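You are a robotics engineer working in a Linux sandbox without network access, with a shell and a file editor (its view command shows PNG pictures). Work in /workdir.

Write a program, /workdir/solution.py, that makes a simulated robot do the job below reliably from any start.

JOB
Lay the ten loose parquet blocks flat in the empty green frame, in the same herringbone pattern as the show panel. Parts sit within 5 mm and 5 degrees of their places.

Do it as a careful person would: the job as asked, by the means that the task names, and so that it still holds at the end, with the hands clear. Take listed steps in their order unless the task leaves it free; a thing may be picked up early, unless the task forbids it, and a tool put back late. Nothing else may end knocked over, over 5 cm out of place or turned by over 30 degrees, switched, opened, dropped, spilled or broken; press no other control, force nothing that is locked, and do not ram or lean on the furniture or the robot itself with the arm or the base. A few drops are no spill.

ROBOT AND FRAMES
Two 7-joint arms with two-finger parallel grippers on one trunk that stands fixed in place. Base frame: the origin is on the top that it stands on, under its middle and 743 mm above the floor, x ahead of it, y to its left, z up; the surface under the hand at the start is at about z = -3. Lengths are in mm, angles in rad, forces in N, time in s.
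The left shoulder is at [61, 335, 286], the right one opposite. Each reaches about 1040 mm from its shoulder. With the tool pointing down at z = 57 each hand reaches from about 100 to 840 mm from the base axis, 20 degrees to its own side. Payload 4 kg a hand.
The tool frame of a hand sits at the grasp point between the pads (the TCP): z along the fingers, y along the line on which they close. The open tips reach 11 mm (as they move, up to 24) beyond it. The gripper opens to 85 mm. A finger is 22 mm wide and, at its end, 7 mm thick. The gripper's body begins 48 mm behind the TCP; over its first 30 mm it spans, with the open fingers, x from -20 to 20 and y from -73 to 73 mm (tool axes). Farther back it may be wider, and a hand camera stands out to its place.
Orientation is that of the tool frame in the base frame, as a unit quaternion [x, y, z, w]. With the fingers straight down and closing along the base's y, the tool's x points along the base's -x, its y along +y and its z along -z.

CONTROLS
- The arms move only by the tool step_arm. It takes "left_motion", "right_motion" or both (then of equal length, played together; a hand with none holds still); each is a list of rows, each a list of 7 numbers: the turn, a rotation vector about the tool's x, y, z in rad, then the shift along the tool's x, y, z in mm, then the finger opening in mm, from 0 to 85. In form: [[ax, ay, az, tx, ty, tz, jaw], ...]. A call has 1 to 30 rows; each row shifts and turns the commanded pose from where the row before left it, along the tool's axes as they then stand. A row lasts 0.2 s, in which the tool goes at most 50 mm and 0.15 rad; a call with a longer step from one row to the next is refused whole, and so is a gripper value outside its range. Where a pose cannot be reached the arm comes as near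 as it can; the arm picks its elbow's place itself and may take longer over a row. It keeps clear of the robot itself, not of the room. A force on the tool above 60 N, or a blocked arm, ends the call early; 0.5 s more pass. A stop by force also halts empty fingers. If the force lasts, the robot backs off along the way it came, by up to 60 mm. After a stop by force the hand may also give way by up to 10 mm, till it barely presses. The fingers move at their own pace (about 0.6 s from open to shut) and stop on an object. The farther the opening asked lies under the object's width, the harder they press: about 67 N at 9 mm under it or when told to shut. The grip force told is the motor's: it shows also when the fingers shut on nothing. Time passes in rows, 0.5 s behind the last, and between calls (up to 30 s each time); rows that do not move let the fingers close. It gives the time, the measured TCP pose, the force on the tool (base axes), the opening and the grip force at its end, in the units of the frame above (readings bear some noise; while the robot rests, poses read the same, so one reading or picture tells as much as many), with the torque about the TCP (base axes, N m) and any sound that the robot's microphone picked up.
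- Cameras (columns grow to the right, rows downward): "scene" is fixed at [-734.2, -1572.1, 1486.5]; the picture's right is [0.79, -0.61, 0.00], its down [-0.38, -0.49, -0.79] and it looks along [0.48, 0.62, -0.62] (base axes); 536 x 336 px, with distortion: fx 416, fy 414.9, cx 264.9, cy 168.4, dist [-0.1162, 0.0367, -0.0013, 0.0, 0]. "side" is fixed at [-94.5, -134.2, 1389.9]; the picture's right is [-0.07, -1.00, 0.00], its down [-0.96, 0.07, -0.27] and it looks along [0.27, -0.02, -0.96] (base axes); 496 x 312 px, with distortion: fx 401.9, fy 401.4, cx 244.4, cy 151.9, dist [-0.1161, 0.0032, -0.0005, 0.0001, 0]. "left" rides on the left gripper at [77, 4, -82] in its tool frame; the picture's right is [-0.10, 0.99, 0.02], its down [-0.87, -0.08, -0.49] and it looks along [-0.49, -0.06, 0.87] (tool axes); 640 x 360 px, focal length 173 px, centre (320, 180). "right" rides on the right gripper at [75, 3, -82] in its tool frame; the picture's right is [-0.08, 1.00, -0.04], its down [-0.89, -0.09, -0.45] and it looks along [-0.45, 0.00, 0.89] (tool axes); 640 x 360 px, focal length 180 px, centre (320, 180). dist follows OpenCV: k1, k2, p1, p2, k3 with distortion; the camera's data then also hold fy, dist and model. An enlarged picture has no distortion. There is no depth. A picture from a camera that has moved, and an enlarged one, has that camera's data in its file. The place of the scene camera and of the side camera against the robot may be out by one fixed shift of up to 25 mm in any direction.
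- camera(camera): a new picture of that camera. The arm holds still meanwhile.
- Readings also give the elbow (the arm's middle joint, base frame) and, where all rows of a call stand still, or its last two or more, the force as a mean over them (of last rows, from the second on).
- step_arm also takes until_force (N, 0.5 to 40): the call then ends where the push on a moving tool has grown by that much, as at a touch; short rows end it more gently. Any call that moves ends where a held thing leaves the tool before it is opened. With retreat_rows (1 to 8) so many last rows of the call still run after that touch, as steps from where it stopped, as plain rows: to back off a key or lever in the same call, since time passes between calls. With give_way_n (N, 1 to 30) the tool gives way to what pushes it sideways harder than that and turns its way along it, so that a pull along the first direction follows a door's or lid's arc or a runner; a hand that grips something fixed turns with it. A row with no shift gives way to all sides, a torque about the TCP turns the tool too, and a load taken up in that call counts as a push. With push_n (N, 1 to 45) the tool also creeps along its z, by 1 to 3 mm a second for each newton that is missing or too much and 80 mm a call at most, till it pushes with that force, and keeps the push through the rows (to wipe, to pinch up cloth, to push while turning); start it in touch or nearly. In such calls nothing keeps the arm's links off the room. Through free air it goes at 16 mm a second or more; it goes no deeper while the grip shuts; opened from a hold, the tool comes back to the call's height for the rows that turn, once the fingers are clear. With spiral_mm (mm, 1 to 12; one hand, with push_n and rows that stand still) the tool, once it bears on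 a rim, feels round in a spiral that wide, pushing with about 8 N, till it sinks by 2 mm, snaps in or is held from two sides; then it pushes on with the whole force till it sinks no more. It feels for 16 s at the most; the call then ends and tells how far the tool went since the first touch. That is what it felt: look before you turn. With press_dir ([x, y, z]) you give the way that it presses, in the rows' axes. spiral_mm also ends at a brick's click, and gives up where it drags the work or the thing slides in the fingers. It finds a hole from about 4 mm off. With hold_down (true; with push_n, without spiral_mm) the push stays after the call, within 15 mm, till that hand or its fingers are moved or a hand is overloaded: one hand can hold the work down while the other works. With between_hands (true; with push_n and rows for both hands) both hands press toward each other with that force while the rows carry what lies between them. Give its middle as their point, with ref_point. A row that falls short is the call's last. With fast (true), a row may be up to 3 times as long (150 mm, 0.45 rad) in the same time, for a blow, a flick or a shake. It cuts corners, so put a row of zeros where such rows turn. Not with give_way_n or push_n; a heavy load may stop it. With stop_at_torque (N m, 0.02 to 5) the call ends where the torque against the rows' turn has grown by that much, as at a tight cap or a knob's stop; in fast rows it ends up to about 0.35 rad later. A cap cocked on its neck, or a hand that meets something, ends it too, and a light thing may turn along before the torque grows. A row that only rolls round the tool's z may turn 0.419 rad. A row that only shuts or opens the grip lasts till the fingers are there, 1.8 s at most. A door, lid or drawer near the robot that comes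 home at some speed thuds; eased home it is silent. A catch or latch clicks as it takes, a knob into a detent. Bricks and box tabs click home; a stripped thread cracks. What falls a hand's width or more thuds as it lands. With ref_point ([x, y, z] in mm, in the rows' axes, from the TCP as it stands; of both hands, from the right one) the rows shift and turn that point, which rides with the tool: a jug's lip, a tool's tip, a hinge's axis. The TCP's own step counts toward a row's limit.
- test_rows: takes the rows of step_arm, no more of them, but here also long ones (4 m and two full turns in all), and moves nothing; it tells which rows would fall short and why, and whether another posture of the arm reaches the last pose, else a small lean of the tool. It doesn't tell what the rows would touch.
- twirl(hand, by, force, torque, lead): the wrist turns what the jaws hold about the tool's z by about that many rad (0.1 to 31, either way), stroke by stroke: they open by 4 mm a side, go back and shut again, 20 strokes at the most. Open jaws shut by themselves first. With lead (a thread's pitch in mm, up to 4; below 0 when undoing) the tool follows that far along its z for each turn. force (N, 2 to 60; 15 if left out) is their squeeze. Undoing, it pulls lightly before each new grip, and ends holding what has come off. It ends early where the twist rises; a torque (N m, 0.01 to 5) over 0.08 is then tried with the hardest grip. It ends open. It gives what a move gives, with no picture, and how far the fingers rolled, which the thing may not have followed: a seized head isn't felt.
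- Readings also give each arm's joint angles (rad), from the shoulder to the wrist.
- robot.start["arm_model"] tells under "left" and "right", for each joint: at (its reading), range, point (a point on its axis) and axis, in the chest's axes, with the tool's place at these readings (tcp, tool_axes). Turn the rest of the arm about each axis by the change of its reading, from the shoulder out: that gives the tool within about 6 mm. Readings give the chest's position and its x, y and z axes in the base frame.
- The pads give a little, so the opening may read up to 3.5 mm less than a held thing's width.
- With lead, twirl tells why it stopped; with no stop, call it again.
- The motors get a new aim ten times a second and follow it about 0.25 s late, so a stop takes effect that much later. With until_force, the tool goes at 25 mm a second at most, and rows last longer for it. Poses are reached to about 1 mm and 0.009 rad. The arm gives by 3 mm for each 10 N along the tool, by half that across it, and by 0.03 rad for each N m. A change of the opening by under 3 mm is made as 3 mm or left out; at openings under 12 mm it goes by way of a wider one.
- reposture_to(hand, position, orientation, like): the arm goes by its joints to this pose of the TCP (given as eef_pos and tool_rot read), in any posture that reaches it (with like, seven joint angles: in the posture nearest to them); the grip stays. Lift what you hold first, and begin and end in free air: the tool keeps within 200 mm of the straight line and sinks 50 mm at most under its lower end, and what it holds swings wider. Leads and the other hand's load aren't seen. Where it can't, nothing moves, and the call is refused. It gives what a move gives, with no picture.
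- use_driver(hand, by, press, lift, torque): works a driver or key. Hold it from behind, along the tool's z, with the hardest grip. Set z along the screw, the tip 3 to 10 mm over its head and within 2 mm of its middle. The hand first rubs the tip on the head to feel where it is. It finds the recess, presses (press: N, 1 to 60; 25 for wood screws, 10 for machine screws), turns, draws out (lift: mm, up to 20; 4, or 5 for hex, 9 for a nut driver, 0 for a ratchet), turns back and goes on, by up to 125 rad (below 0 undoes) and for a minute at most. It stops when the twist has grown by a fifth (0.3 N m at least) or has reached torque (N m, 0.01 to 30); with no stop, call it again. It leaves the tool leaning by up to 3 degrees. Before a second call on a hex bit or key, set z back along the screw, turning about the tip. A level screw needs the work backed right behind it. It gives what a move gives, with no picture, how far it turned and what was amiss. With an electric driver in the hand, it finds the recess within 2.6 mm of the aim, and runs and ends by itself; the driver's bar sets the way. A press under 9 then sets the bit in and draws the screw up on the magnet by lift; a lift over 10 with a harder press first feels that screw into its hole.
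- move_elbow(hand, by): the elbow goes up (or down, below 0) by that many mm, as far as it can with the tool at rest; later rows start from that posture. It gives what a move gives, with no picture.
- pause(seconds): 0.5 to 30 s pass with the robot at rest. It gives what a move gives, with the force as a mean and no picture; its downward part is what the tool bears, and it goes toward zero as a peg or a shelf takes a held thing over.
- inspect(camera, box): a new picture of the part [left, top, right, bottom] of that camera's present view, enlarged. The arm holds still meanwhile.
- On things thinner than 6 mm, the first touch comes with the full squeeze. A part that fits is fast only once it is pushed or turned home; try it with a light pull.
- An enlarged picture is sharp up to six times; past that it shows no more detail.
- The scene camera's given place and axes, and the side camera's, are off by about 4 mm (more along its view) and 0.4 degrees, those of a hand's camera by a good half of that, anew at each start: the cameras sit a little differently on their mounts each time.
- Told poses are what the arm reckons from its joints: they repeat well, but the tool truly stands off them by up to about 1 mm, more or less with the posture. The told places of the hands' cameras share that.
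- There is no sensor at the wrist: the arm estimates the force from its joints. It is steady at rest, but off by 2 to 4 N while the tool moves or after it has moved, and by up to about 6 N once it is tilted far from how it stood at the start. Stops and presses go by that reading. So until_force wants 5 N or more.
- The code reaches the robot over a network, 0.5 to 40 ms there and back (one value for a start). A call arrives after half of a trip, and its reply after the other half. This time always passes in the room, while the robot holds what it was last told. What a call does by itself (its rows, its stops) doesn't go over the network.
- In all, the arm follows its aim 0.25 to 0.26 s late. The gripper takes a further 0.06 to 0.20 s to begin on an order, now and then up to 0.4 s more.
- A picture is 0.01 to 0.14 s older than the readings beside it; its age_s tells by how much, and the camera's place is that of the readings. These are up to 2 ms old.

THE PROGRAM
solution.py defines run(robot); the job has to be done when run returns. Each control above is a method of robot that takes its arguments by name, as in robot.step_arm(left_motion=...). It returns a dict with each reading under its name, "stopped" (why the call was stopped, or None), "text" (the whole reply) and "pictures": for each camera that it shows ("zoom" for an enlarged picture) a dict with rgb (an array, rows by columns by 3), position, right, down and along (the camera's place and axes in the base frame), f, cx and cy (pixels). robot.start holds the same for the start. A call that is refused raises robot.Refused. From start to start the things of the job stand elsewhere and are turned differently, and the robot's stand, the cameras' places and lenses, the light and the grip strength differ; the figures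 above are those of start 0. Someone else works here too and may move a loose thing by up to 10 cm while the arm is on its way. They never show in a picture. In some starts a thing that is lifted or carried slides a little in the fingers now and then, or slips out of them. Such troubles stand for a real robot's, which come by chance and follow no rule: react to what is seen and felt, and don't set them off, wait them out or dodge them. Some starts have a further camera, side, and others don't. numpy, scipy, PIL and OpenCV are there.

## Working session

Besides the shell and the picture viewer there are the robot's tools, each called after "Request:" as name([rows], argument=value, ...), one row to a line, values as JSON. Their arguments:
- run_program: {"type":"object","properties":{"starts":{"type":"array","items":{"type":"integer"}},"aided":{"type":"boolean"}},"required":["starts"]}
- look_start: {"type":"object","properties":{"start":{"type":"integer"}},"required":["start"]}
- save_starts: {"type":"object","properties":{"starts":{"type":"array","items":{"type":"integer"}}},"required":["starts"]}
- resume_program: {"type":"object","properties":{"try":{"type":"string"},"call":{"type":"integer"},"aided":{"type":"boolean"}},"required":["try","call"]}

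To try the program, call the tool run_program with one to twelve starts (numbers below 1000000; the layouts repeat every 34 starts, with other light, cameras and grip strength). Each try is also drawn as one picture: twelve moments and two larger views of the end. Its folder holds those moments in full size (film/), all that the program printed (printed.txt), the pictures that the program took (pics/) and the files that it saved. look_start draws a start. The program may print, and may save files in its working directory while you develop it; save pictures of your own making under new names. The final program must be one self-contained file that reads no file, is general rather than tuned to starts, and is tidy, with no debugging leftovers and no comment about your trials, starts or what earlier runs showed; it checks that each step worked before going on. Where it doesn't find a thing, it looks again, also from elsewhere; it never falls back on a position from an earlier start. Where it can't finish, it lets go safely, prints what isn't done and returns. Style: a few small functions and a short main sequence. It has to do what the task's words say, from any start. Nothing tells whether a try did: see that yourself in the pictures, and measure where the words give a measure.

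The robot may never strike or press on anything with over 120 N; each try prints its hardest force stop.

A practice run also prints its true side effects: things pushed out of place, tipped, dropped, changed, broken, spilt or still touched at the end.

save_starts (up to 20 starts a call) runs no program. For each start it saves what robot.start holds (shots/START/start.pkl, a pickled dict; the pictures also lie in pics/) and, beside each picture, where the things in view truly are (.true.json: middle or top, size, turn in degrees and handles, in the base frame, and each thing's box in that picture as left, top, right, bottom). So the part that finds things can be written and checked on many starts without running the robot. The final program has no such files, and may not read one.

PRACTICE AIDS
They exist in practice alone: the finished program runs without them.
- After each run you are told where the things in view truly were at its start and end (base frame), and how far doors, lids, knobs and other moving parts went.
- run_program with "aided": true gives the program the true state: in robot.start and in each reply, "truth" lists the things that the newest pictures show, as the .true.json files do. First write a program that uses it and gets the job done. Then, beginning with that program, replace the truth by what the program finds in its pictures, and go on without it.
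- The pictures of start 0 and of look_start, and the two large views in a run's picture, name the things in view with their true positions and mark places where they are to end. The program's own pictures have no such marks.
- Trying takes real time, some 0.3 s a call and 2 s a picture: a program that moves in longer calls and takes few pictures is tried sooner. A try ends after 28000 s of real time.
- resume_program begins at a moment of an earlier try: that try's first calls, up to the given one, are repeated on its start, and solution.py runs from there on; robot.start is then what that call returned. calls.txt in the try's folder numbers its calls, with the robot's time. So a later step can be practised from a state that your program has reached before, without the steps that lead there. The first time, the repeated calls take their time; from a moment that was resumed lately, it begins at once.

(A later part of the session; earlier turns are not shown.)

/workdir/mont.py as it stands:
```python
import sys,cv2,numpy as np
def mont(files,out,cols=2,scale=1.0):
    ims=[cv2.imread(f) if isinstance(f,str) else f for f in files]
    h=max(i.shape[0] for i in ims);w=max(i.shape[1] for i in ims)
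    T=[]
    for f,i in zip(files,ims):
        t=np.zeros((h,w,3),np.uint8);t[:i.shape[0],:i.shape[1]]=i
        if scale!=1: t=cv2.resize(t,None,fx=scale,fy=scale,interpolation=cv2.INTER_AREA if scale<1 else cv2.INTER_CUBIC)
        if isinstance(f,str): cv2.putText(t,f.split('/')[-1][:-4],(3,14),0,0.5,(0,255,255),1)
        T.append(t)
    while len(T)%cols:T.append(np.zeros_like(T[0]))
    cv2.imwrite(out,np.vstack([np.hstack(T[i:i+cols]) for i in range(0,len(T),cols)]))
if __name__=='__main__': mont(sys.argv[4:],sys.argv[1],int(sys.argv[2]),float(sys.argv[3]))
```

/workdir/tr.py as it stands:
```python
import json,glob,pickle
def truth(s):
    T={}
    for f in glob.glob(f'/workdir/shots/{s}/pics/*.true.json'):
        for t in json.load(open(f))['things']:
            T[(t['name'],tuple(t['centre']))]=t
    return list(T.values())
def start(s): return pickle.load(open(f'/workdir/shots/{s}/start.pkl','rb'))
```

View /workdir/v/m.png

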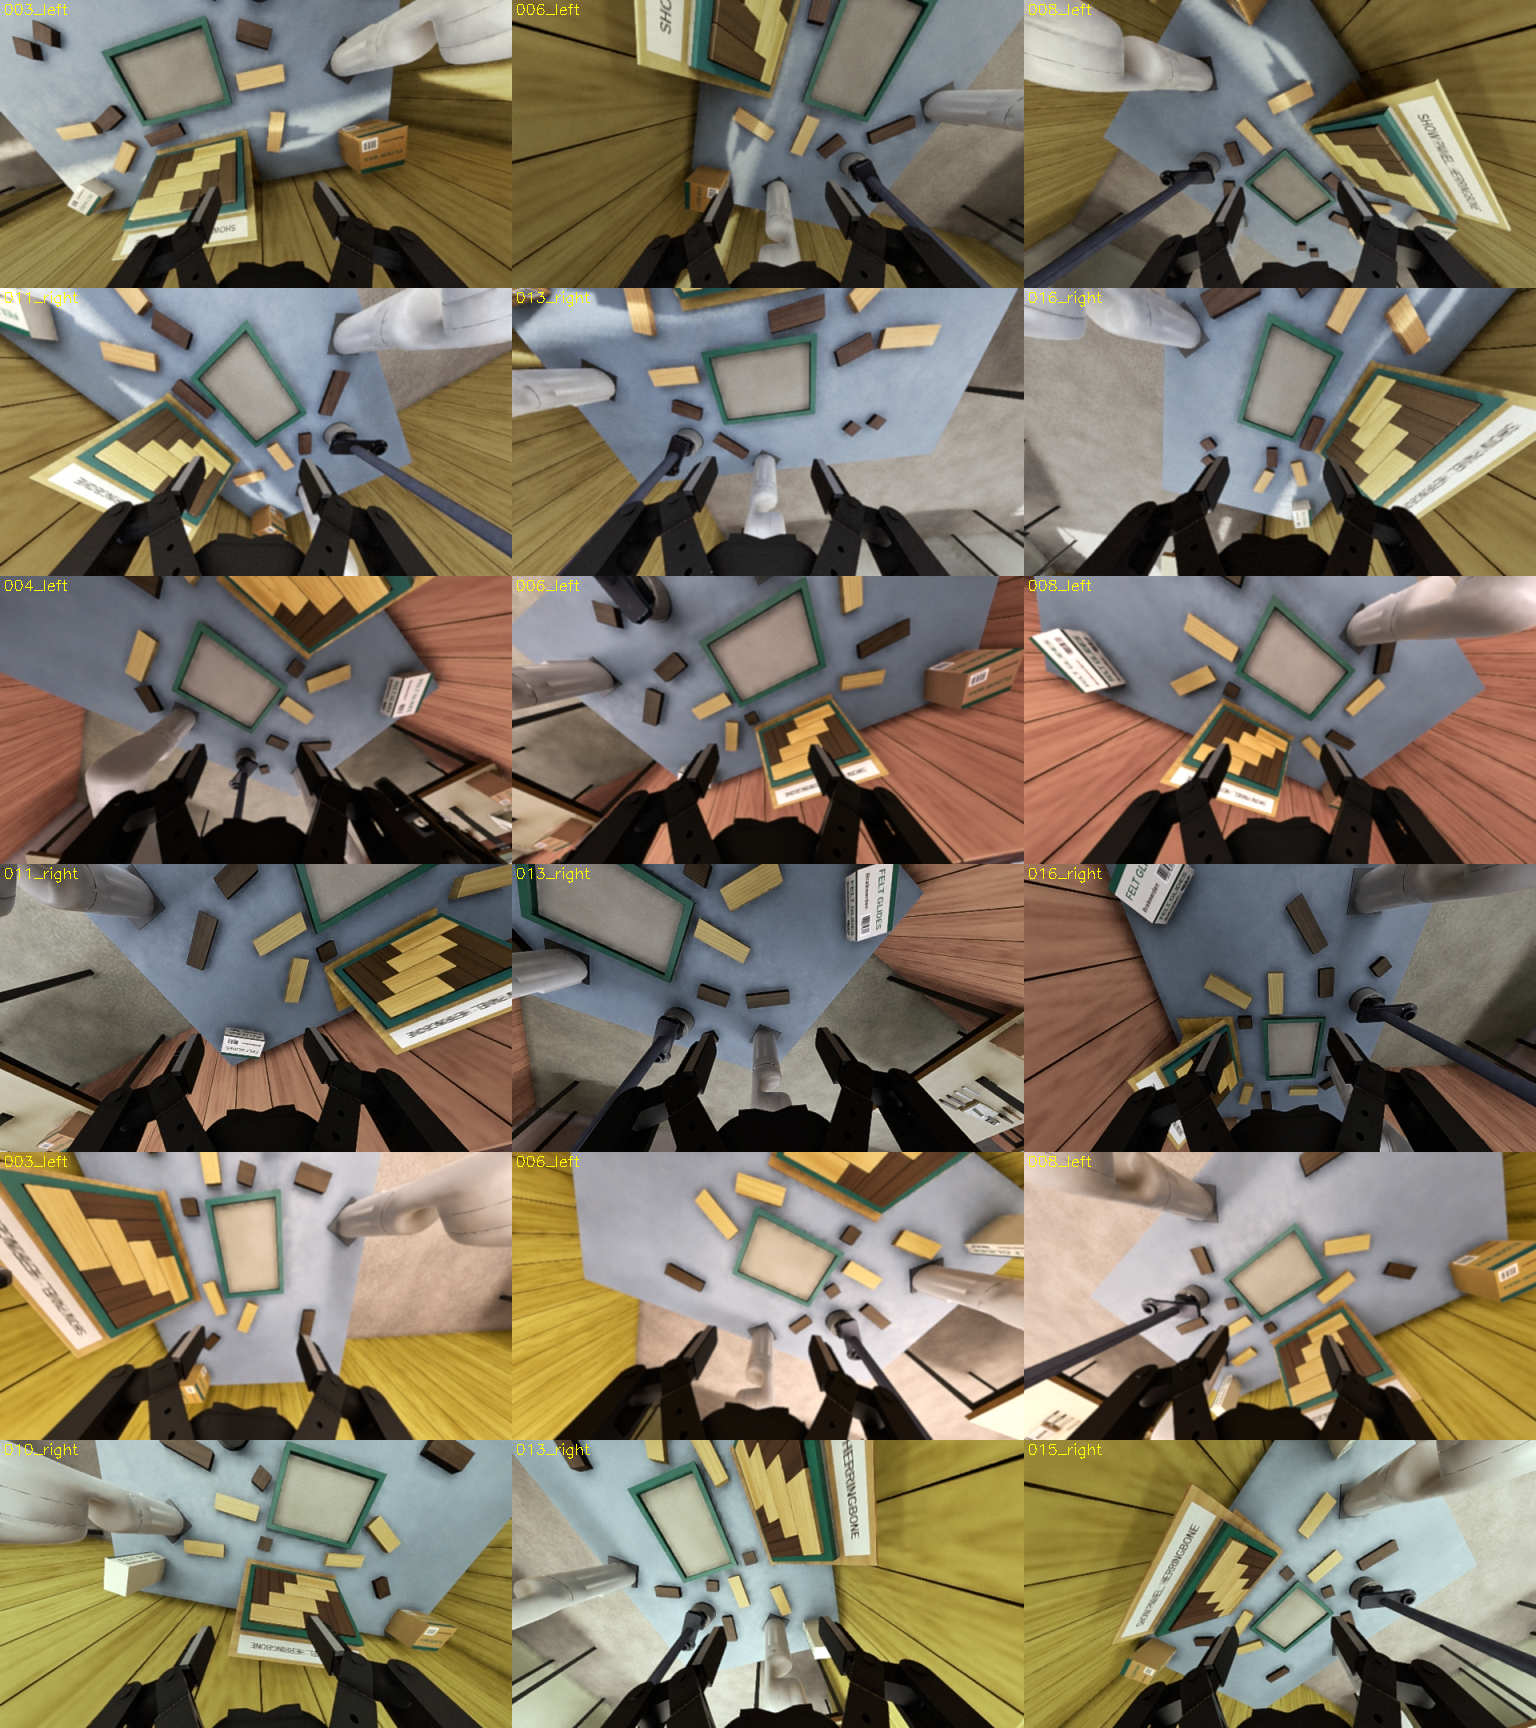

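```bash
cd /workdir; python3 -c "import matplotlib; print(matplotlib.__version__)"; cat > t2.py <<'E'
from tr import *
import numpy as np, cv2
def proj(p,X):
    d=np.asarray(X,float)-p['position'];z=d@p['along']
    return np.stack([p['cx']+p['f']*(d@p['right'])/z,p['cy']+p['f']*(d@p['down'])/z],-1)
def table_colour(p):
    im=cv2.blur(p['rgb'].astype(np.float32),(5,5))[::4,::4];L=np.log(im+6)
    v,u=np.mgrid[0:360:4,0:640:4]
    ray=p['along']+((u-p['cx'])/p['f'])[...,None]*p['right']+((v-p['cy'])/p['f'])[...,None]*p['down']
    g=p['position']-ray*(p['position'][2]/np.minimum(ray[...,2],-1e-3))[...,None]
    m=(abs(g[...,0]-350)<350)&(abs(g[...,1])<500)&(im[...,1]>50)&(L[...,1]-(L[...,0]+L[...,2])/2<.12)
    b=(L[...,2]-L[...,0])[m]
    return np.median(L[m][b>np.percentile(b,50)],0)
P=[]
for s in range(40):
    for h in('left','right'):P.append((s,start(s)['pictures'][h]))
for s in (3,4,5,10,12,14,16,21,24,27,28,33):
    for h,r,p in pickle.load(open(f'runs/005_start{s}/log.pkl','rb')):P.append((s,p))
D={k:[] for k in('oak','dark','rim','floor','table','plate','ref')}
for s,p in P:
    T=truth(s);ref=table_colour(p);L=np.log(cv2.blur(p['rgb'].astype(np.float32),(3,3))+6)-ref
    D['ref'].append(ref-5)
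    def add(k,X):
        if (np.array(X)-p['position'])@p['along']<50:return
        u,v=proj(p,X)
        if 2<u<638 and 2<v<185 and np.hypot(*(np.array(X)-p['position'])[:2])<.9*p['position'][2]:D[k].append(L[int(v),int(u)])
    for t in T:
        c=np.array(t['centre']);a=np.radians(t['yaw']);e=np.array([np.cos(a),np.sin(a),0]);n=np.array([-e[1],e[0],0]);top=np.r_[c[:2],t['foot_top_z'][1]];z0=t['foot_top_z'][0]
        if 'block' in t['name']:add('dark' if 'smoked' in t['name'] else 'oak',top)
        if 'frame' in t['name']:
            add('floor',c)
            for sg in(-1,1):
                add('rim',top+sg*e*(t['size'][0]/2-8));add('rim',top+sg*n*(t['size'][1]/2-8));add('plate',[102,sg*330+42,0]);add('plate',[102,sg*330-42,0])
            for i in range(8):
                x=np.r_[c[:2],z0]+e*np.random.uniform(-450,450)+n*np.random.uniform(-250,120)
                if all(np.hypot(*(x-o['centre'])[:2])>o['size'][0]/2+40 for o in T):add('table',x)
im=np.full((700,1400,3),255,np.uint8)
for k,c in zip(D,[(0,170,255),(0,0,120),(0,160,0),(150,150,150),(255,100,0),(255,0,255),(0,0,0)]):
    d=np.array(D[k]);w=d[:,0]-d[:,2];g=d[:,1]-(d[:,0]+d[:,2])/2;l=d.mean(1)
    print(k,len(d),*[np.percentile(x,[1,5,50,95,99]).round(2) for x in(w,g,l)])
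    if k!='ref':
      for a,b,e in zip(w,g,l):
        cv2.circle(im,(int(250+a*300),int(500-b*700)),2,c,-1);cv2.circle(im,(int(950+a*300),int(200-e*250)),2,c,-1)
for x in(250,400,550,950,1100,1250):cv2.line(im,(x,0),(x,700),(200,200,200))
cv2.line(im,(0,500),(700,500),(0,0,0));cv2.line(im,(700,200),(1400,200),(0,0,0))
cv2.imwrite('v/m.png',im)
E
python3 t2.py
```

```text
oak 190 [0.51 0.58 0.78 1.01 1.06] [-0.02  0.01  0.13  0.22  0.25] [-0.22 -0.15  0.08  0.29  0.36]
dark 311 [0.42 0.44 0.62 0.87 1.03] [-0.13 -0.12 -0.03  0.06  0.12] [-1.21 -1.08 -0.73 -0.39 -0.33]
rim 368 [-0.54 -0.44 -0.19 -0.04 -0.  ] [0.13 0.16 0.28 0.45 0.51] [-0.91 -0.81 -0.45 -0.13  0.  ]
floor 120 [0.22 0.23 0.3  0.37 0.39] [-0.06 -0.03  0.01  0.04  0.06] [-0.13 -0.09  0.15  0.33  0.38]
table 73 [-0.05 -0.03  0.02  0.07  0.34] [-0.06 -0.01  0.    0.01  0.03] [-1.99 -0.15  0.06  0.18  0.23]
plate 101 [0.05 0.07 0.17 0.52 0.8 ] [-0.09 -0.06 -0.02  0.01  0.03] [-2.14 -1.79 -0.85 -0.34 -0.2 ]
ref 152 [-0.36 -0.33 -0.21 -0.09 -0.03] [-0.07 -0.05 -0.    0.08  0.09] [-0.46 -0.35 -0.03  0.19  0.22]Traceback (most recent call last):
  File "<string>", line 1, in <module>
    import matplotlib; print(matplotlib.__version__)
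    ^^^^^^^^^^^^^^^^^
ModuleNotFoundError: No module named 'matplotlib'
```

View /workdir/v/m.png

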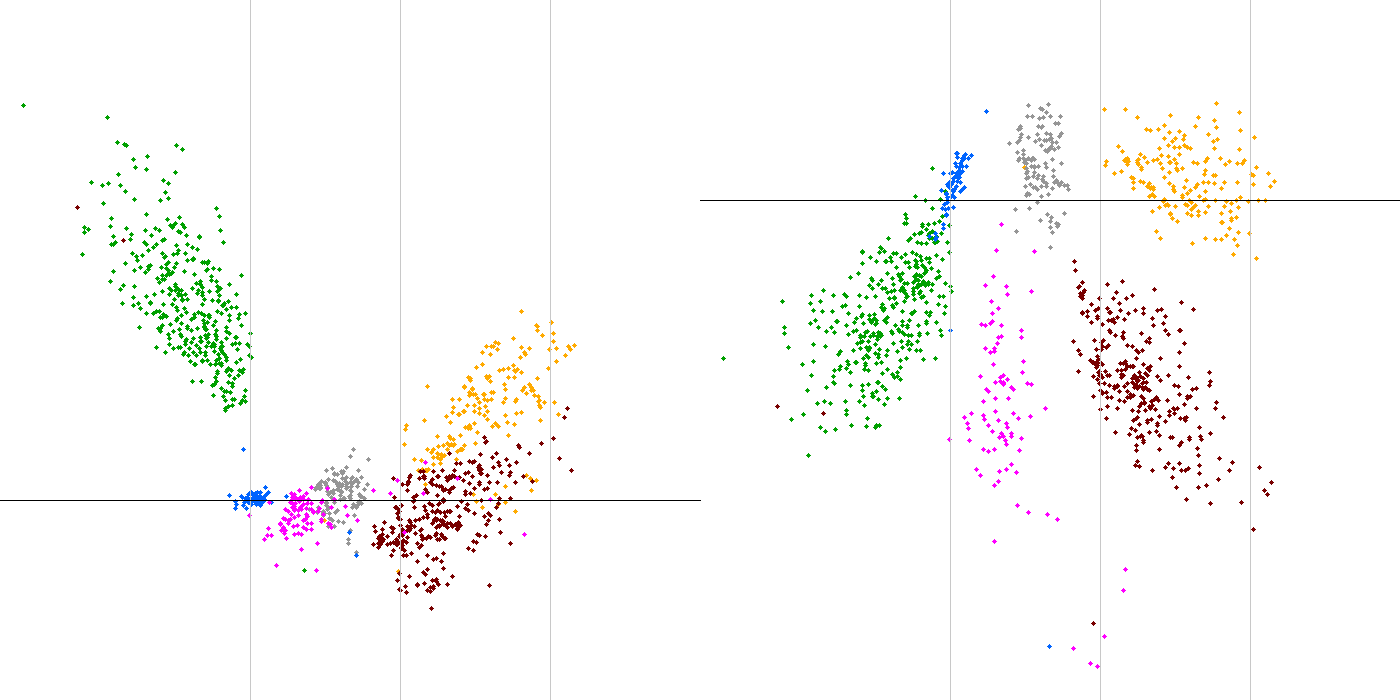

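```bash
cd /workdir
cat > t3.py <<'E'
exec(open('t2.py').read().split('P=[]')[0])
from scipy.optimize import minimize
from scipy.ndimage import map_coordinates as mc
from mont import mont
V=[]
for s in (3,4,5,10,12,14,16,21,24,27,28,33):
    t=[t for t in truth(s) if 'panel' in t['name']][0]
    for h,r,p in pickle.load(open(f'runs/005_start{s}/log.pkl','rb')):
        L=np.log(p['rgb'].astype(np.float32)+6)-table_colour(p);w=L[...,0]-L[...,2]
        oak=(w>.4)&(L.mean(2)+.6*w>.18);dark=(w>.35)&~oak;green=L[...,1]-L[...,0]>.1
        V.append((t,p,[cv2.GaussianBlur(m.astype(np.float32),(0,0),1) for m in(oak,dark,green)]))
def world(t,X):
    a=np.radians(t['yaw']);R=np.array([[np.cos(a),-np.sin(a),0],[np.sin(a),np.cos(a),0],[0,0,1]])
    return np.asarray(X)*t['size'][0]/360@R.T+[*t['centre'][:2],t['foot_top_z'][0]]
def face(x,a,b,n=0):
    c,s=np.cos(x[2]/100),np.sin(x[2]/100)
    return np.stack([a,x[0]+b*c-n*s,x[1]+b*s+n*c],-1)
rng=np.random.default_rng(0);a=rng.uniform(-3.7,3.7,3000);b=rng.uniform(-2.7,2.7,3000)
ins=(abs(a)<3)&(abs(b)<2);k=np.floor(a+3)-np.floor(b+2);oak=ins&(k>=0)&(k<3)
def sc(x):
    S=0
    for t,p,M in V:
        uv=proj(p,world(t,face(x,a*x[3],b*x[3])))[ins]
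        S+=((mc(M[0],uv.T[::-1],order=1)-mc(M[1],uv.T[::-1],order=1))*(2*oak[ins]-1)).mean()
    return -S
def sc(x):
    S=0
    for t,p,M in V:
        uv=proj(p,world(t,face(x,a*x[3],b*x[3]))).T[::-1]
        S+=(mc(M[0],uv,order=1)*np.where(ins,2*oak-1,0)+mc(M[1],uv,order=1)*np.where((abs(a)<3.2)&(abs(b)<2.2),2*(ins&~oak)-1,0)).mean()
    return -S
x=np.array([-15,120,100,46.]);r=minimize(sc,x,method='Nelder-Mead',options=dict(initial_simplex=np.vstack([x,x+np.diag([10,10,8,2])]),xatol=.1,fatol=.01));x=r.x;print(x,r.fun)
def sg(y):
    S=0;ring=np.where(abs(np.maximum(abs(a)-3,abs(b)-2)*x[3]-y[1]-8)<8,1,-1)
    for t,p,M in V:S+=(mc(M[2],proj(p,world(t,face(x,a*x[3],b*x[3]+y[2],y[0]))).T[::-1],order=1)*ring).mean()
    return -S
y=np.array([-4,1,0.]);r=minimize(sg,y,method='Nelder-Mead',options=dict(initial_simplex=np.vstack([y,y+np.diag([4,2,2])]),xatol=.1,fatol=.01));print(r.x,r.fun)
pickle.dump((x,r.x),open('pan.pkl','wb'))
E
python3 t3.py
cat > t4.py <<'E'
exec(open('t2.py').read().split('P=[]')[0])
from mont import mont
src=open('t3.py').read();exec(src[src.index('def world'):src.index('rng=')])
x,y=pickle.load(open('pan.pkl','rb'))
def load(f):
    p={k:np.array(v) if isinstance(v,list) else v for k,v in json.load(open(f+'.json')).items()};p['rgb']=cv2.imread(f+'.png')[:,:,::-1];return p
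def pr(p,X):
    if 'dist' not in p:return proj(p,X)
    R=np.array([p['right'],p['down'],p['along']]);return cv2.projectPoints((X-p['position'])@R.T,np.zeros(3),np.zeros(3),np.array([[p['f'],0,p['cx']],[0,p['fy'],p['cy']],[0,0,1]]),p['dist'])[0][:,0]
out=[]
A=np.array([-1,1,1,-1.]);B=np.array([-1,-1,1,1.])
for s,f in[(0,'runs/004_start0/pics/044_zoom'),(2,'shots/2/pics/000_side'),(0,'runs/003_start0/pics/028_right'),(27,'shots/27/pics/000_left'),(14,'runs/005_start14/pics/016_right'),(0,'runs/003_start0/pics/033_left')]:
    p=load(f);t=[t for t in truth(s) if 'panel' in t['name']][0]
    Ps=[pr(p,world(t,X)) for X in(face(x,A*3*x[3],B*2*x[3]),face(x,A*(3*x[3]+y[1]+16),B*(2*x[3]+y[1]+16),y[0]),face(x,A*180,B*150+25,-12),np.c_[A*180,B*105,A*0+8])]
    a=np.vstack(Ps);lo=np.clip(a.min(0)-10,0,None).astype(int);hi=np.minimum(a.max(0)+10,p['rgb'].shape[1::-1]).astype(int);z=min(560/(hi-lo)[0],450/(hi-lo)[1])
    im=cv2.resize(p['rgb'][lo[1]:hi[1],lo[0]:hi[0],::-1],None,fx=z,fy=z,interpolation=cv2.INTER_CUBIC)
    for P in Ps:cv2.polylines(im,[((P-lo)*z).astype(np.int32)],True,(255,0,255),1)
    out.append(im)
mont(out,'v/m.png',3)
E
python3 t4.py
```

```text
[-42.55078668 133.94379234 108.55222129  47.84456201] -25.303249243763226
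[-6.88416041  4.2142991  -1.02393743] -3.064035704203074
```

View /workdir/v/m.png

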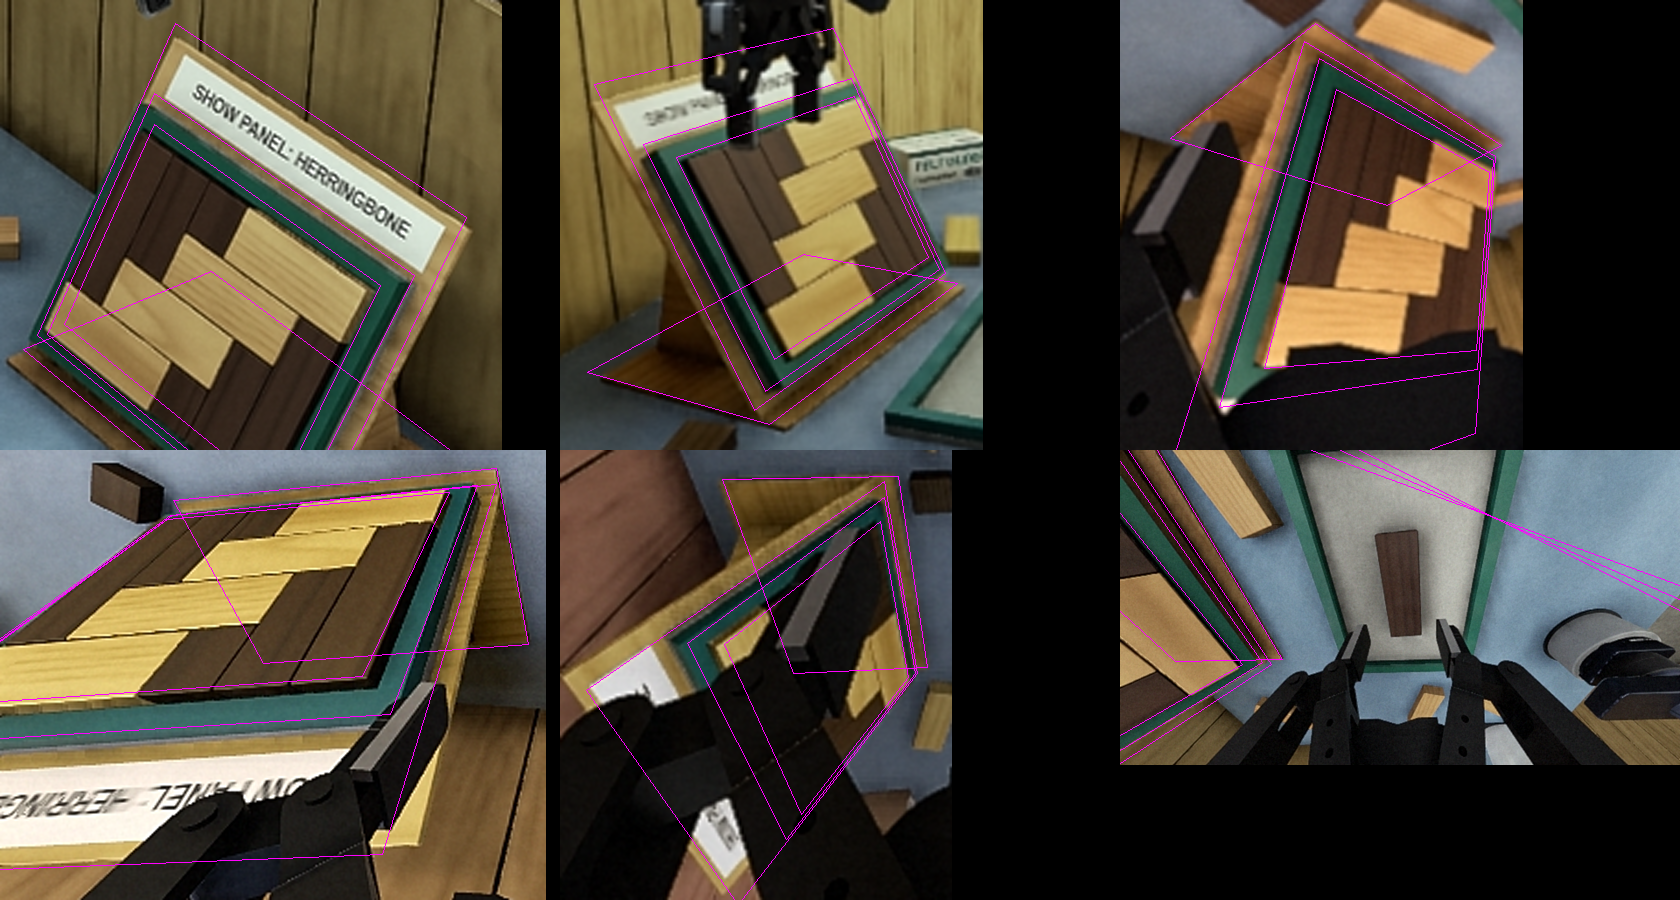

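```bash
cd /workdir; mkdir -p src
cat > src/a_head.py <<'E'
"""Lay the loose parquet blocks in the green frame, in the pattern of the show panel.

Lengths are in mm, angles in rad, poses are 4 x 4 matrices in the base frame.
"""
from dataclasses import dataclass, field
from itertools import product

import cv2
import numpy as np
from numpy.linalg import inv, norm
from scipy import ndimage
from scipy.optimize import least_squares
from scipy.sparse.csgraph import dijkstra
from scipy.spatial.transform import Rotation

# Proportions of the parquet set; its scale is measured.
PITCH, JOINT, THICKNESS = 48.0, 0.8, 22.0
COLUMNS, ROWS = 6, 4
RIM_OUTER, RIM_INNER = np.array([162.2, 114.2]), np.array([146.2, 98.2])
FLOOR_HEIGHT, RIM_HEIGHT = 12.0, 26.0
PANEL_TILT, PANEL_FACE, PANEL_FOOT = 1.085, (0.0, -42.5, 134.0), (180.0, 105.0)

RANDOM = np.random.default_rng(0)


class Setback(Exception):
    """A step did not work out."""


# ---------------------------------------------------------------- geometry

def pose(position=(0, 0, 0), rotvec=(0, 0, 0)):
    """Pose from a position and a rotation vector; both may be stacks."""
    position, rotvec = np.broadcast_arrays(np.array(position, float), np.array(rotvec, float))
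    stack = position.shape[:-1]
    result = np.tile(np.eye(4), stack + (1, 1))
    result[..., :3, :3] = Rotation.from_rotvec(rotvec.reshape(-1, 3).copy()).as_matrix().reshape(stack + (3, 3))
    result[..., :3, 3] = position
    return result


def level(x=0.0, y=0.0, z=0.0, yaw=0.0):
    """Pose that is turned about z only."""
    x, y, z, yaw = np.broadcast_arrays(x, y, z, yaw)
    return pose(np.stack([x, y, z], -1), np.stack([0 * yaw, 0 * yaw, yaw], -1))


def nudge(values):
    """Pose from six numbers: a shift and a rotation vector."""
    return pose(values[..., :3], values[..., 3:6])


def moved(poses, points):
    return points @ np.swapaxes(poses[..., :3, :3], -1, -2) + poses[..., None, :3, 3]


def rotvec_of(poses):
    return Rotation.from_matrix(poses[..., :3, :3]).as_rotvec()


def yaw_of(placed):
    return np.arctan2(placed[1, 0], placed[0, 0])


def lattice(*axes):
    return np.array(list(product(*axes)), float)


def outline(half, z, count):
    """Points round a level rectangle, so many a side."""
    steps = (np.arange(count) + 0.5) / count * 2 - 1
    return np.vstack([lattice(steps, (-1, 1), [1]), lattice((-1, 1), steps, [1])]) * [half[0], half[1], z]


@dataclass(eq=False)
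class Box:
    pose: np.ndarray
    half: np.ndarray

    @property
    def centre(self):
        return self.pose[:3, 3]

    def corners(self):
        return moved(self.pose, lattice(*[(-1, 1)] * 3) * self.half)

    def distance(self, points):
        """Signed distance of the points from the surface."""
        beyond = np.abs((points - self.centre) @ self.pose[:3, :3]) - self.half
        return norm(np.maximum(beyond, 0), axis=-1) + np.minimum(beyond.max(-1), 0)


@dataclass(eq=False)
class Block(Box):
    """A block, or its place in the pattern. Its x runs along the grain."""
    cells: int
    oak: bool
    grain_known: bool = False

    @property
    def kind(self):
        return self.cells, self.oak


def block_half(cells, scale):
    return np.array([cells * PITCH - JOINT, PITCH - JOINT, THICKNESS]) * scale / 2


E
cat > src/b_view.py <<'E'
# ---------------------------------------------------------------- pictures

def tip_reach(opening):
    """How far the fingertips stand beyond the TCP."""
    return np.interp(opening, (0, 25, 47, 60, 72, 85), (24, 23.5, 21, 18.5, 15.5, 11))


def finger_points(opening, side):
    """Corners of one finger with its linkage, in the tool frame."""
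    gap, tip = opening / 2, tip_reach(opening)
    parts = (lattice((-12, 12), (gap - 0.5, gap + 9), (tip + 1, tip - 38)),
             lattice((-15, 15), (gap, gap + 20), [tip - 40]),
             lattice((-20, 20), (5, 73), [-52]))
    return [np.vstack(pair) * [1, side, 1] for pair in zip(parts, parts[1:])]


class View:
    """A picture of a hand camera, with its pixels sorted by material."""

    def __init__(self, picture, arm, table_colour=None):
        self.arm, self.tool = arm, arm.pose
        self.told = np.eye(4)
        self.told[:3] = np.transpose([picture[key] for key in ("right", "down", "along", "position")])
        self.focal, self.middle = picture["f"], np.array([picture["cx"], picture["cy"]]) - 0.5
        self.rgb = cv2.GaussianBlur(np.asarray(picture["rgb"], np.float32), (0, 0), 0.7)
        self.clear = np.ones(self.rgb.shape[:2], np.uint8)
        palm = lattice((-20, 20), (-73, 73), (-48, -75))
        for part in finger_points(arm.opening, 1) + finger_points(arm.opening, -1) + [palm]:
            self.cover(moved(self.tool, part))
        self.table_colour = self.find_table_colour() if table_colour is None else table_colour
        self.sort_pixels()

    @property
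    def pose(self):
        return self.told @ self.arm.mount_error

    def project(self, points):
        local = moved(inv(self.pose), points)
        return self.middle + self.focal * local[..., :2] / np.maximum(local[..., 2:], 1.0)

    def cover(self, points):
        """Leave out the pixels within the hull of these points."""
        cv2.fillConvexPoly(self.clear, cv2.convexHull(self.project(points).round().astype(np.int32)), 0)

    def sample(self, image, points):
        """The image's values where the points appear; zero where they are not in view."""
        column, row = np.moveaxis(self.project(points).round().astype(int), -1, 0)
        height, width = self.clear.shape
        inside = (column >= 0) & (column < width) & (row >= 0) & (row < height)
        return (image * self.clear)[row * inside, column * inside] * inside

    def find_table_colour(self):
        """The table is the bluest large surface within reach."""
        spots = lattice(range(-50, 800, 8), range(-650, 650, 8), [0])
        colours = np.stack([self.sample(self.rgb[..., k], spots) for k in range(3)], -1)
        colours = colours[colours.min(1) > 30]
        red, green, blue = np.log(colours).T
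        blueness = np.where(2 * green - red - blue < 0.24, blue - red, -1)
        return np.median(colours[blueness >= np.percentile(blueness, 85) - 0.08], 0)

    def sort_pixels(self):
        red, green, blue = np.moveaxis(np.log(self.rgb / self.table_colour + 0.04), -1, 0)
        warmth, light = red - blue, (red + green + blue) / 3
        self.green = (green - red > 0.1) & (2 * green - red - blue > 0.15)
        self.table = (np.abs(warmth) < 0.14) & (light > -0.8) & ~self.green
        self.wood = warmth > np.interp(light, (-0.45, -0.15), (0.31, 0.44))
        self.oak = self.wood & (light + 0.6 * warmth > 0.18)
        self.black = (light < -0.8) & (warmth < 0.3) & ~self.green


def best_trial(score, centre, spread, count):
    """Maximise a score of several numbers by random trials that close in on the best ones."""
    spread = np.array(spread, float)
    trials = centre + RANDOM.uniform(-1, 1, (count, len(spread))) * spread
    step = spread * 2 * count ** (-1 / len(spread))
    for _ in range(14):
        scores = np.concatenate([score(part) for part in np.array_split(trials, len(trials) // 4000 + 1)])
        best = trials[np.argsort(-scores)[:20]]
        trials = np.repeat(best, 30, 0)
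        trials += RANDOM.normal(size=trials.shape) * step * RANDOM.uniform(0.1, 1, (len(trials), 1))
        trials = np.vstack([best, np.clip(trials, centre - spread, centre + spread)])
        step *= 0.75
    return best[0], scores.max()


def ring_score(views, poses, scales):
    """How much greener the rim of a frame at these poses is than what lies beside it."""
    middle = (RIM_OUTER + RIM_INNER) / 2
    points = np.vstack([outline(middle + offset, RIM_HEIGHT - 3, 4) for offset in (-4, 4, -20, 20)])
    weights = np.repeat([1, 1, -0.5, -0.5], 16) / 32
    placed = moved(poses, points * scales[:, None, None])
    return sum(view.sample(view.green, placed) @ weights for view in views)


def find_frame(views):
    """Rough pose (on the table, x along the long side) and scale of the frame."""
    found, score = best_trial(lambda x: ring_score(views, level(*x.T[:4]), x[:, 4]),
                              (400, 0, -5, 0, 1), (300, 480, 10, np.pi / 2 + 0.1, 0.12), 60000)
    if score < 1.2:
        raise Setback("the green frame was not found")
    return level(*found[:4]), found[4]


def panel_face(foot, scale):
    """Pose of the surface of the panel's blocks."""
    return foot @ pose(np.multiply.outer(scale, PANEL_FACE), (PANEL_TILT, 0, 0))


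def find_panel(views, frame):
    """Pose of the show panel's foot, and its scale. It stands near the frame and faces it."""
    inside = lattice((-120, -40, 40, 120), (-70, 0, 70), [0])

    def foot(x):
        return frame @ level(yaw=x[..., 0]) @ level(y=x[..., 1], yaw=x[..., 2])

    def score(x):
        faces = panel_face(foot(x), x[:, 3])
        wood = sum(view.sample(view.wood, moved(faces, inside)).mean(1) for view in views)
        return ring_score(views, faces @ level(z=-(FLOOR_HEIGHT + THICKNESS) * x[:, 3]), x[:, 3]) + 0.2 * wood

    found, best = best_trial(score, (np.pi / 2, 350, 0, 1), (np.pi, 160, 0.7, 0.1), 60000)
    if best < 1.5:
        raise Setback("the show panel was not found")
    return foot(found), found[3]


def panel_boxes(foot, scale):
    face = panel_face(foot, scale)
    parts = ((foot, (0, 0, 5), (*PANEL_FOOT, 5)), (foot, (0, 45, 65), (PANEL_FOOT[0], 60, 65)),
             (face, (0, 0, -17), (*RIM_OUTER, 17)), (face, (0, 24, -41), (PANEL_FOOT[0], 149, 7)))
    return [Box(base @ pose(np.multiply(at, scale)), np.multiply(half, scale)) for base, at, half in parts]


def oak_shares(views, surface, scale):
    """For each cell of a pattern with this surface: the share of light oak in the wood seen there."""
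    cells = lattice(np.arange(COLUMNS) - (COLUMNS - 1) / 2, np.arange(ROWS) - (ROWS - 1) / 2, [0])
    spots = (cells[:, None] + lattice(*[(-0.25, 0, 0.25)] * 2, [0])) * PITCH * scale
    oak = sum(view.sample(view.oak, moved(surface, spots)).sum(1) for view in views)
    wood = sum(view.sample(view.wood, moved(surface, spots)).sum(1) for view in views)
    return np.where(wood >= 5, oak / np.maximum(wood, 1), np.nan).reshape(COLUMNS, ROWS)


def read_pattern(views, face, scale):
    """The panel's pieces as (column, row, cells, oak): light ones lie along the rows, dark ones across."""
    shares = oak_shares(views, face, scale)
    pieces = []
    for oak, joined in ((True, [[0, 1, 0]] * 3), (False, [[0] * 3, [1] * 3, [0] * 3])):
        labels, count = ndimage.label((shares > 0.5) == oak, joined)
        for cells in (np.argwhere(labels == k + 1) for k in range(count)):
            pieces.append((*cells.mean(0) - ((COLUMNS - 1) / 2, (ROWS - 1) / 2), len(cells), oak))
    if np.isnan(shares).any() or len(pieces) != 10 or max(piece[2] for piece in pieces) > 3:
        raise Setback("the pattern of the show panel could not be read")
    return pieces


# ---------------------------------------------------------------- what lies on the table

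class Plan:
    """A map of the table from above, made from several views."""

    def __init__(self, views, centre, reach, step, foot, top):
        self.corner, self.step = np.subtract(centre, reach), step
        cells = np.moveaxis(np.indices([int(2 * reach / step)] * 2), 0, -1)
        self.points = np.dstack([self.corner + cells * step, np.full(cells.shape[:2], foot)])
        raised = self.points + (0, 0, top - foot)
        table, solid, oak, seen = np.zeros((4, *cells.shape[:2]))
        for view in views:
            weight = (view.pose[2, 3] / norm(self.points - view.pose[:3, 3], axis=-1) ** 2) ** 2
            material = view.table + 2 * view.green + 3 * view.wood + view.oak
            low, high = view.sample(material, self.points), view.sample(material, raised)
            table += low == 1
            stands = (high >= 3) & (low != 1)
            solid += weight * stands
            oak += weight * (stands & (high == 4))
            seen += weight * ((high > 0) | (low == 1))
        self.table = table > 0
        self.solid, self.oak = solid > 0.55 * seen, oak > 0.5 * solid

    def inside(self, points, margin=0.0):
        """The cells within a margin of the hull of these points."""
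        cells = ((points[:, :2] - self.corner) / self.step).round().astype(np.int32)
        mask = cv2.fillConvexPoly(np.zeros(self.table.shape, np.uint8), cv2.convexHull(cells[:, ::-1].copy()), 1)
        return self.depth(mask == 0) <= margin

    def depth(self, mask):
        """How far each cell lies within the mask."""
        return cv2.distanceTransform(mask.astype(np.uint8), cv2.DIST_L2, 5) * self.step

    def thick(self, mask, radius):
        """The parts of the mask that a disc of this radius fits into."""
        return self.depth(self.depth(mask) <= radius) <= radius

    def lookup(self, image, points):
        cells = np.clip(((points[..., :2] - self.corner) / self.step).round().astype(int), 0, len(image) - 1)
        return image[cells[..., 0], cells[..., 1]]

    def blocks(self, allowed, scale):
        """The blocks that account for the patches of wood within the allowed cells."""
        labels, count = ndimage.label(self.thick(self.solid & allowed, 8))
        depth, found = self.depth(labels > 0), []
        for patch in (labels == k + 1 for k in range(count)):
            while 13 < depth[patch].max(initial=0) < 56 * scale:
                block = best_rectangle(self.points[patch], self.step, scale)
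                if block is None:
                    break
                covered = patch & self.inside(block.corners(), 2)
                block.oak = self.oak[covered].mean() > 0.5
                found.append(block)
                patch &= ~covered
        return found


def best_rectangle(points, step, scale):
    """The block that covers most of these map cells and fewest others, if any is well filled."""
    middle = points.mean(0)
    reach = norm(points - middle, axis=1).max() + 10
    bins = np.arange(-reach, reach, step)
    best, best_gain = None, 0
    for yaw in np.radians(np.arange(0, 180, 2)):
        turned = level(*middle, yaw)
        counts = np.histogram2d(*moved(inv(turned), points).T[:2], [bins, bins])[0]
        for cells in (1, 2, 3):
            half = block_half(cells, scale)
            size = (2 * half[:2] / step).round().astype(int)
            fill = ndimage.gaussian_filter(ndimage.uniform_filter(counts, size, mode="constant"), 0.6)
            gain = (fill.max() - 0.55) * cells
            if fill.max() > 0.68 and gain > best_gain:
                x, y = bins[list(np.unravel_index(fill.argmax(), fill.shape))] + size % 2 * step / 2
                best, best_gain = Block(turned @ level(x, y, half[2]), half, cells, False, cells > 1), gain
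    return best


E
cat > t5.py <<'E'
import time,sys
exec(open('src/a_head.py').read()+open('src/b_view.py').read())
from tr import *
from mont import mont
np.set_printoptions(precision=2,suppress=True,linewidth=200)
class A:
    def __init__(s,r,h):
        s.pose=pose(r[h+'_eef_pos'],Rotation.from_quat(r[h+'_tool_rot']).as_rotvec());s.opening=r[h+'_opening'];s.mount_error=np.eye(4)
out=[]
for s in (3,4,5,10,12,14,16,21,24,27,28,33):
    T=truth(s);t0=time.time()
    V=[View(p,A(r,h)) for h,r,p in pickle.load(open(f'runs/005_start{s}/log.pkl','rb'))]
    g=lambda n:[t for t in T if n in t['name']][0]
    F,k=find_frame(V);P,kp=find_panel(V,F)
    print(s,F[:2,3]-g('frame')['centre'][:2],round(F[2,3]-g('frame')['foot_top_z'][0],1),round((np.degrees(yaw_of(F))-g('frame')['yaw']+90)%180-90,1),round(k*324.4-g('frame')['size'][0],1),'|',P[:2,3]-g('panel')['centre'][:2],round((np.degrees(yaw_of(P))-g('panel')['yaw']+180)%360-180,1),round(kp*360-g('panel')['size'][0],1),end=' ')
    sh=oak_shares(V,panel_face(P,kp),kp);print(round(abs(sh-.5).min(),2),len(read_pattern(V,panel_face(P,kp),kp)),round(time.time()-t0,1))
    pc=np.vstack([b.corners() for b in panel_boxes(P,kp)])
    for v in V:
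        for b in panel_boxes(P,kp):
            X=moved(b.pose,lattice(*[np.linspace(-1,1,9)]*3)*b.half);X=X[moved(inv(v.pose),X)[:,2]>20]
            if len(X):v.cover(X)
    M=Plan(V,(350,0),1000,3,F[2,3],F[2,3]+22*k)
    tb=M.thick(M.table,20);l,n=ndimage.label(tb);tb=l==np.argmax(np.bincount(l[l>0]))
    al=M.inside(M.points[tb])&~M.inside(pc,5)
    B=M.blocks(al,k);e=[]
    for b in B:
        t=min([t for t in T if 'block' in t['name']],key=lambda t:norm(t['centre']-b.centre))
        ok=(('smoked' not in t['name'])==b.oak) and ['square','short','long'][b.cells-1] in t['name']
        e.append(f"{norm(t['centre']-b.centre):.0f}/{(np.degrees(yaw_of(b.pose))-t['yaw']+45)%90-45:.0f}"+('' if ok else '!!'))
    print('    ',len(B),*e,round(time.time()-t0,1))
    im=np.zeros(M.table.shape+(3,),np.uint8);im[al]=60;im[M.table]=(200,120,60);im[M.solid]=(0,0,150);im[M.solid&M.oak]=(0,200,255)
    for b in B:cv2.polylines(im,[cv2.convexHull(((b.corners()[:,:2]-M.corner)/M.step)[:,::-1].round().astype(np.int32))],True,(255,255,255))
    out.append(im[::-1,::-1][50:-70].copy())
mont(out,'v/m.png',4,.7)
E
python3 t5.py
```

```text
3 [3.96 0.05] -6.4 0.4 6.2 | [ 6.01 -4.47] -0.0 13.5 0.48 10 3.3
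     16 400/4!! 242/44!! 299/26!! 88/3!! 7/1 6/0 6/0 6/0 6/-2 6/3 12/-1 13/2 12/1 12/-1 322/43!! 272/43!! 4.5
4 [-1.69 -2.1 ] -1.1 0.1 -1.8 | [-3.19  1.41] -0.3 7.8 0.38 10 2.7
     12 28/-3!! 3/-1 5/2 4/-0 4/2 2/8 4/1 1/0 333/-15!! 285/-5!! 3/0 206/-16!! 3.7
5 [ 1.05 -0.51] 2.7 0.2 -3.8 | [-2.56  3.7 ] -0.2 -1.4 0.25 10 2.9
     17 489/9!! 348/-3 460/-5!! 279/17!! 6/2 3/-2 3/0 3/0 4/1 3/-1 222/19!! 3/-1 5/-2 4/-2 5/0 405/2!! 367/-38!! 4.4
10 [-0.11  0.19] 1.9 1.0 1.2 | [-4.86  7.84] -0.1 0.1 0.28 10 2.7
     15 2/0 174/-23!! 3/0 244/43!! 285/39!! 3/2 3/-3 2/-1 5/-2 2/-2 3/0 3/0 3/-1 255/1!! 209/-3 3.8
12 [-2.92  0.67] -5.2 -0.7 1.7 | [-3.92 -2.44] 1.0 10.0 0.41 10 2.8
     11 5/-1 5/0 312/-25!! 268/25!! 5/0 5/-1 6/1 5/1 6/-2 5/-1 5/-2 3.7
14 [ 0.78 -3.76] 6.9 1.6 -6.1 | [-6.51 -1.44] 2.0 -6.3 0.46 10 3.1
     14 133/25!! 115/-9!! 10/-2 8/1 7/-2 9/0 7/0 7/0 8/-0 7/1 8/2 8/1 312/42 271/-14!! 4.1
16 [-2.75 -0.32] 1.7 1.1 -1.4 | [3.41 2.46] -2.2 5.6 0.43 10 2.9
     19 363/5!! 346/26!! 385/-19!! 358/24!! 356/-32!! 241/-32!! 4/-2 5/-1 3/2 3/2 3/1 3/0 7/0 3/1 6/0 186/-34 281/-34 419/-34!! 380/-38 4.6
21 [-0.08 -5.5 ] 2.1 -0.7 -5.6 | [-5.2   2.05] 1.9 0.3 0.5 10 3.2
     10 3/-3 5/-1 4/0 2/2 4/-3 4/0 2/1 6/-1 3/-1 5/0 4.0
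24 [-0.5  -0.26] -2.9 0.1 0.4 | [ 4.56 -0.32] -0.9 7.6 0.46 10 2.9
     10 3/0 4/-1 5/0 3/1 3/-1 5/-1 6/1 7/0 8/1 7/0 3.7
27 [2.58 4.01] 3.5 -0.0 -3.6 | [-8.28  0.01] 0.5 1.9 0.43 10 3.7
     26 319/11 234/39 304/-44!! 282/27 266/4!! 194/-39!! 292/-5!! 305/39 263/-21 375/25!! 388/31!! 473/19!! 342/-31!! 183/4!! 10/-2 4/-1 3/-1 5/-3 3/1 9/0 6/0 5/-1 4/2 298/-44!! 286/-18!! 287/0!! 6.6
28 [ 1.17 -2.87] 2.2 0.4 -6.1 | [-5.85  4.53] 2.0 0.7 0.35 10 2.7
     13 3/3 3/-0 3/-1 3/1 200/12!! 3/-2 5/-1 2/1 6/1 4/0 4/1 311/43!! 303/31!! 3.7
33 [ 1.7  -2.29] -1.6 -0.3 -2.7 | [-3.87  1.49] 0.5 4.2 0.41 10 2.8
     11 3/3 2/-1 3/0 3/-2 2/-2 6/-1 3/0 2/1 2/2 6/-1 315/21!! 3.7
```

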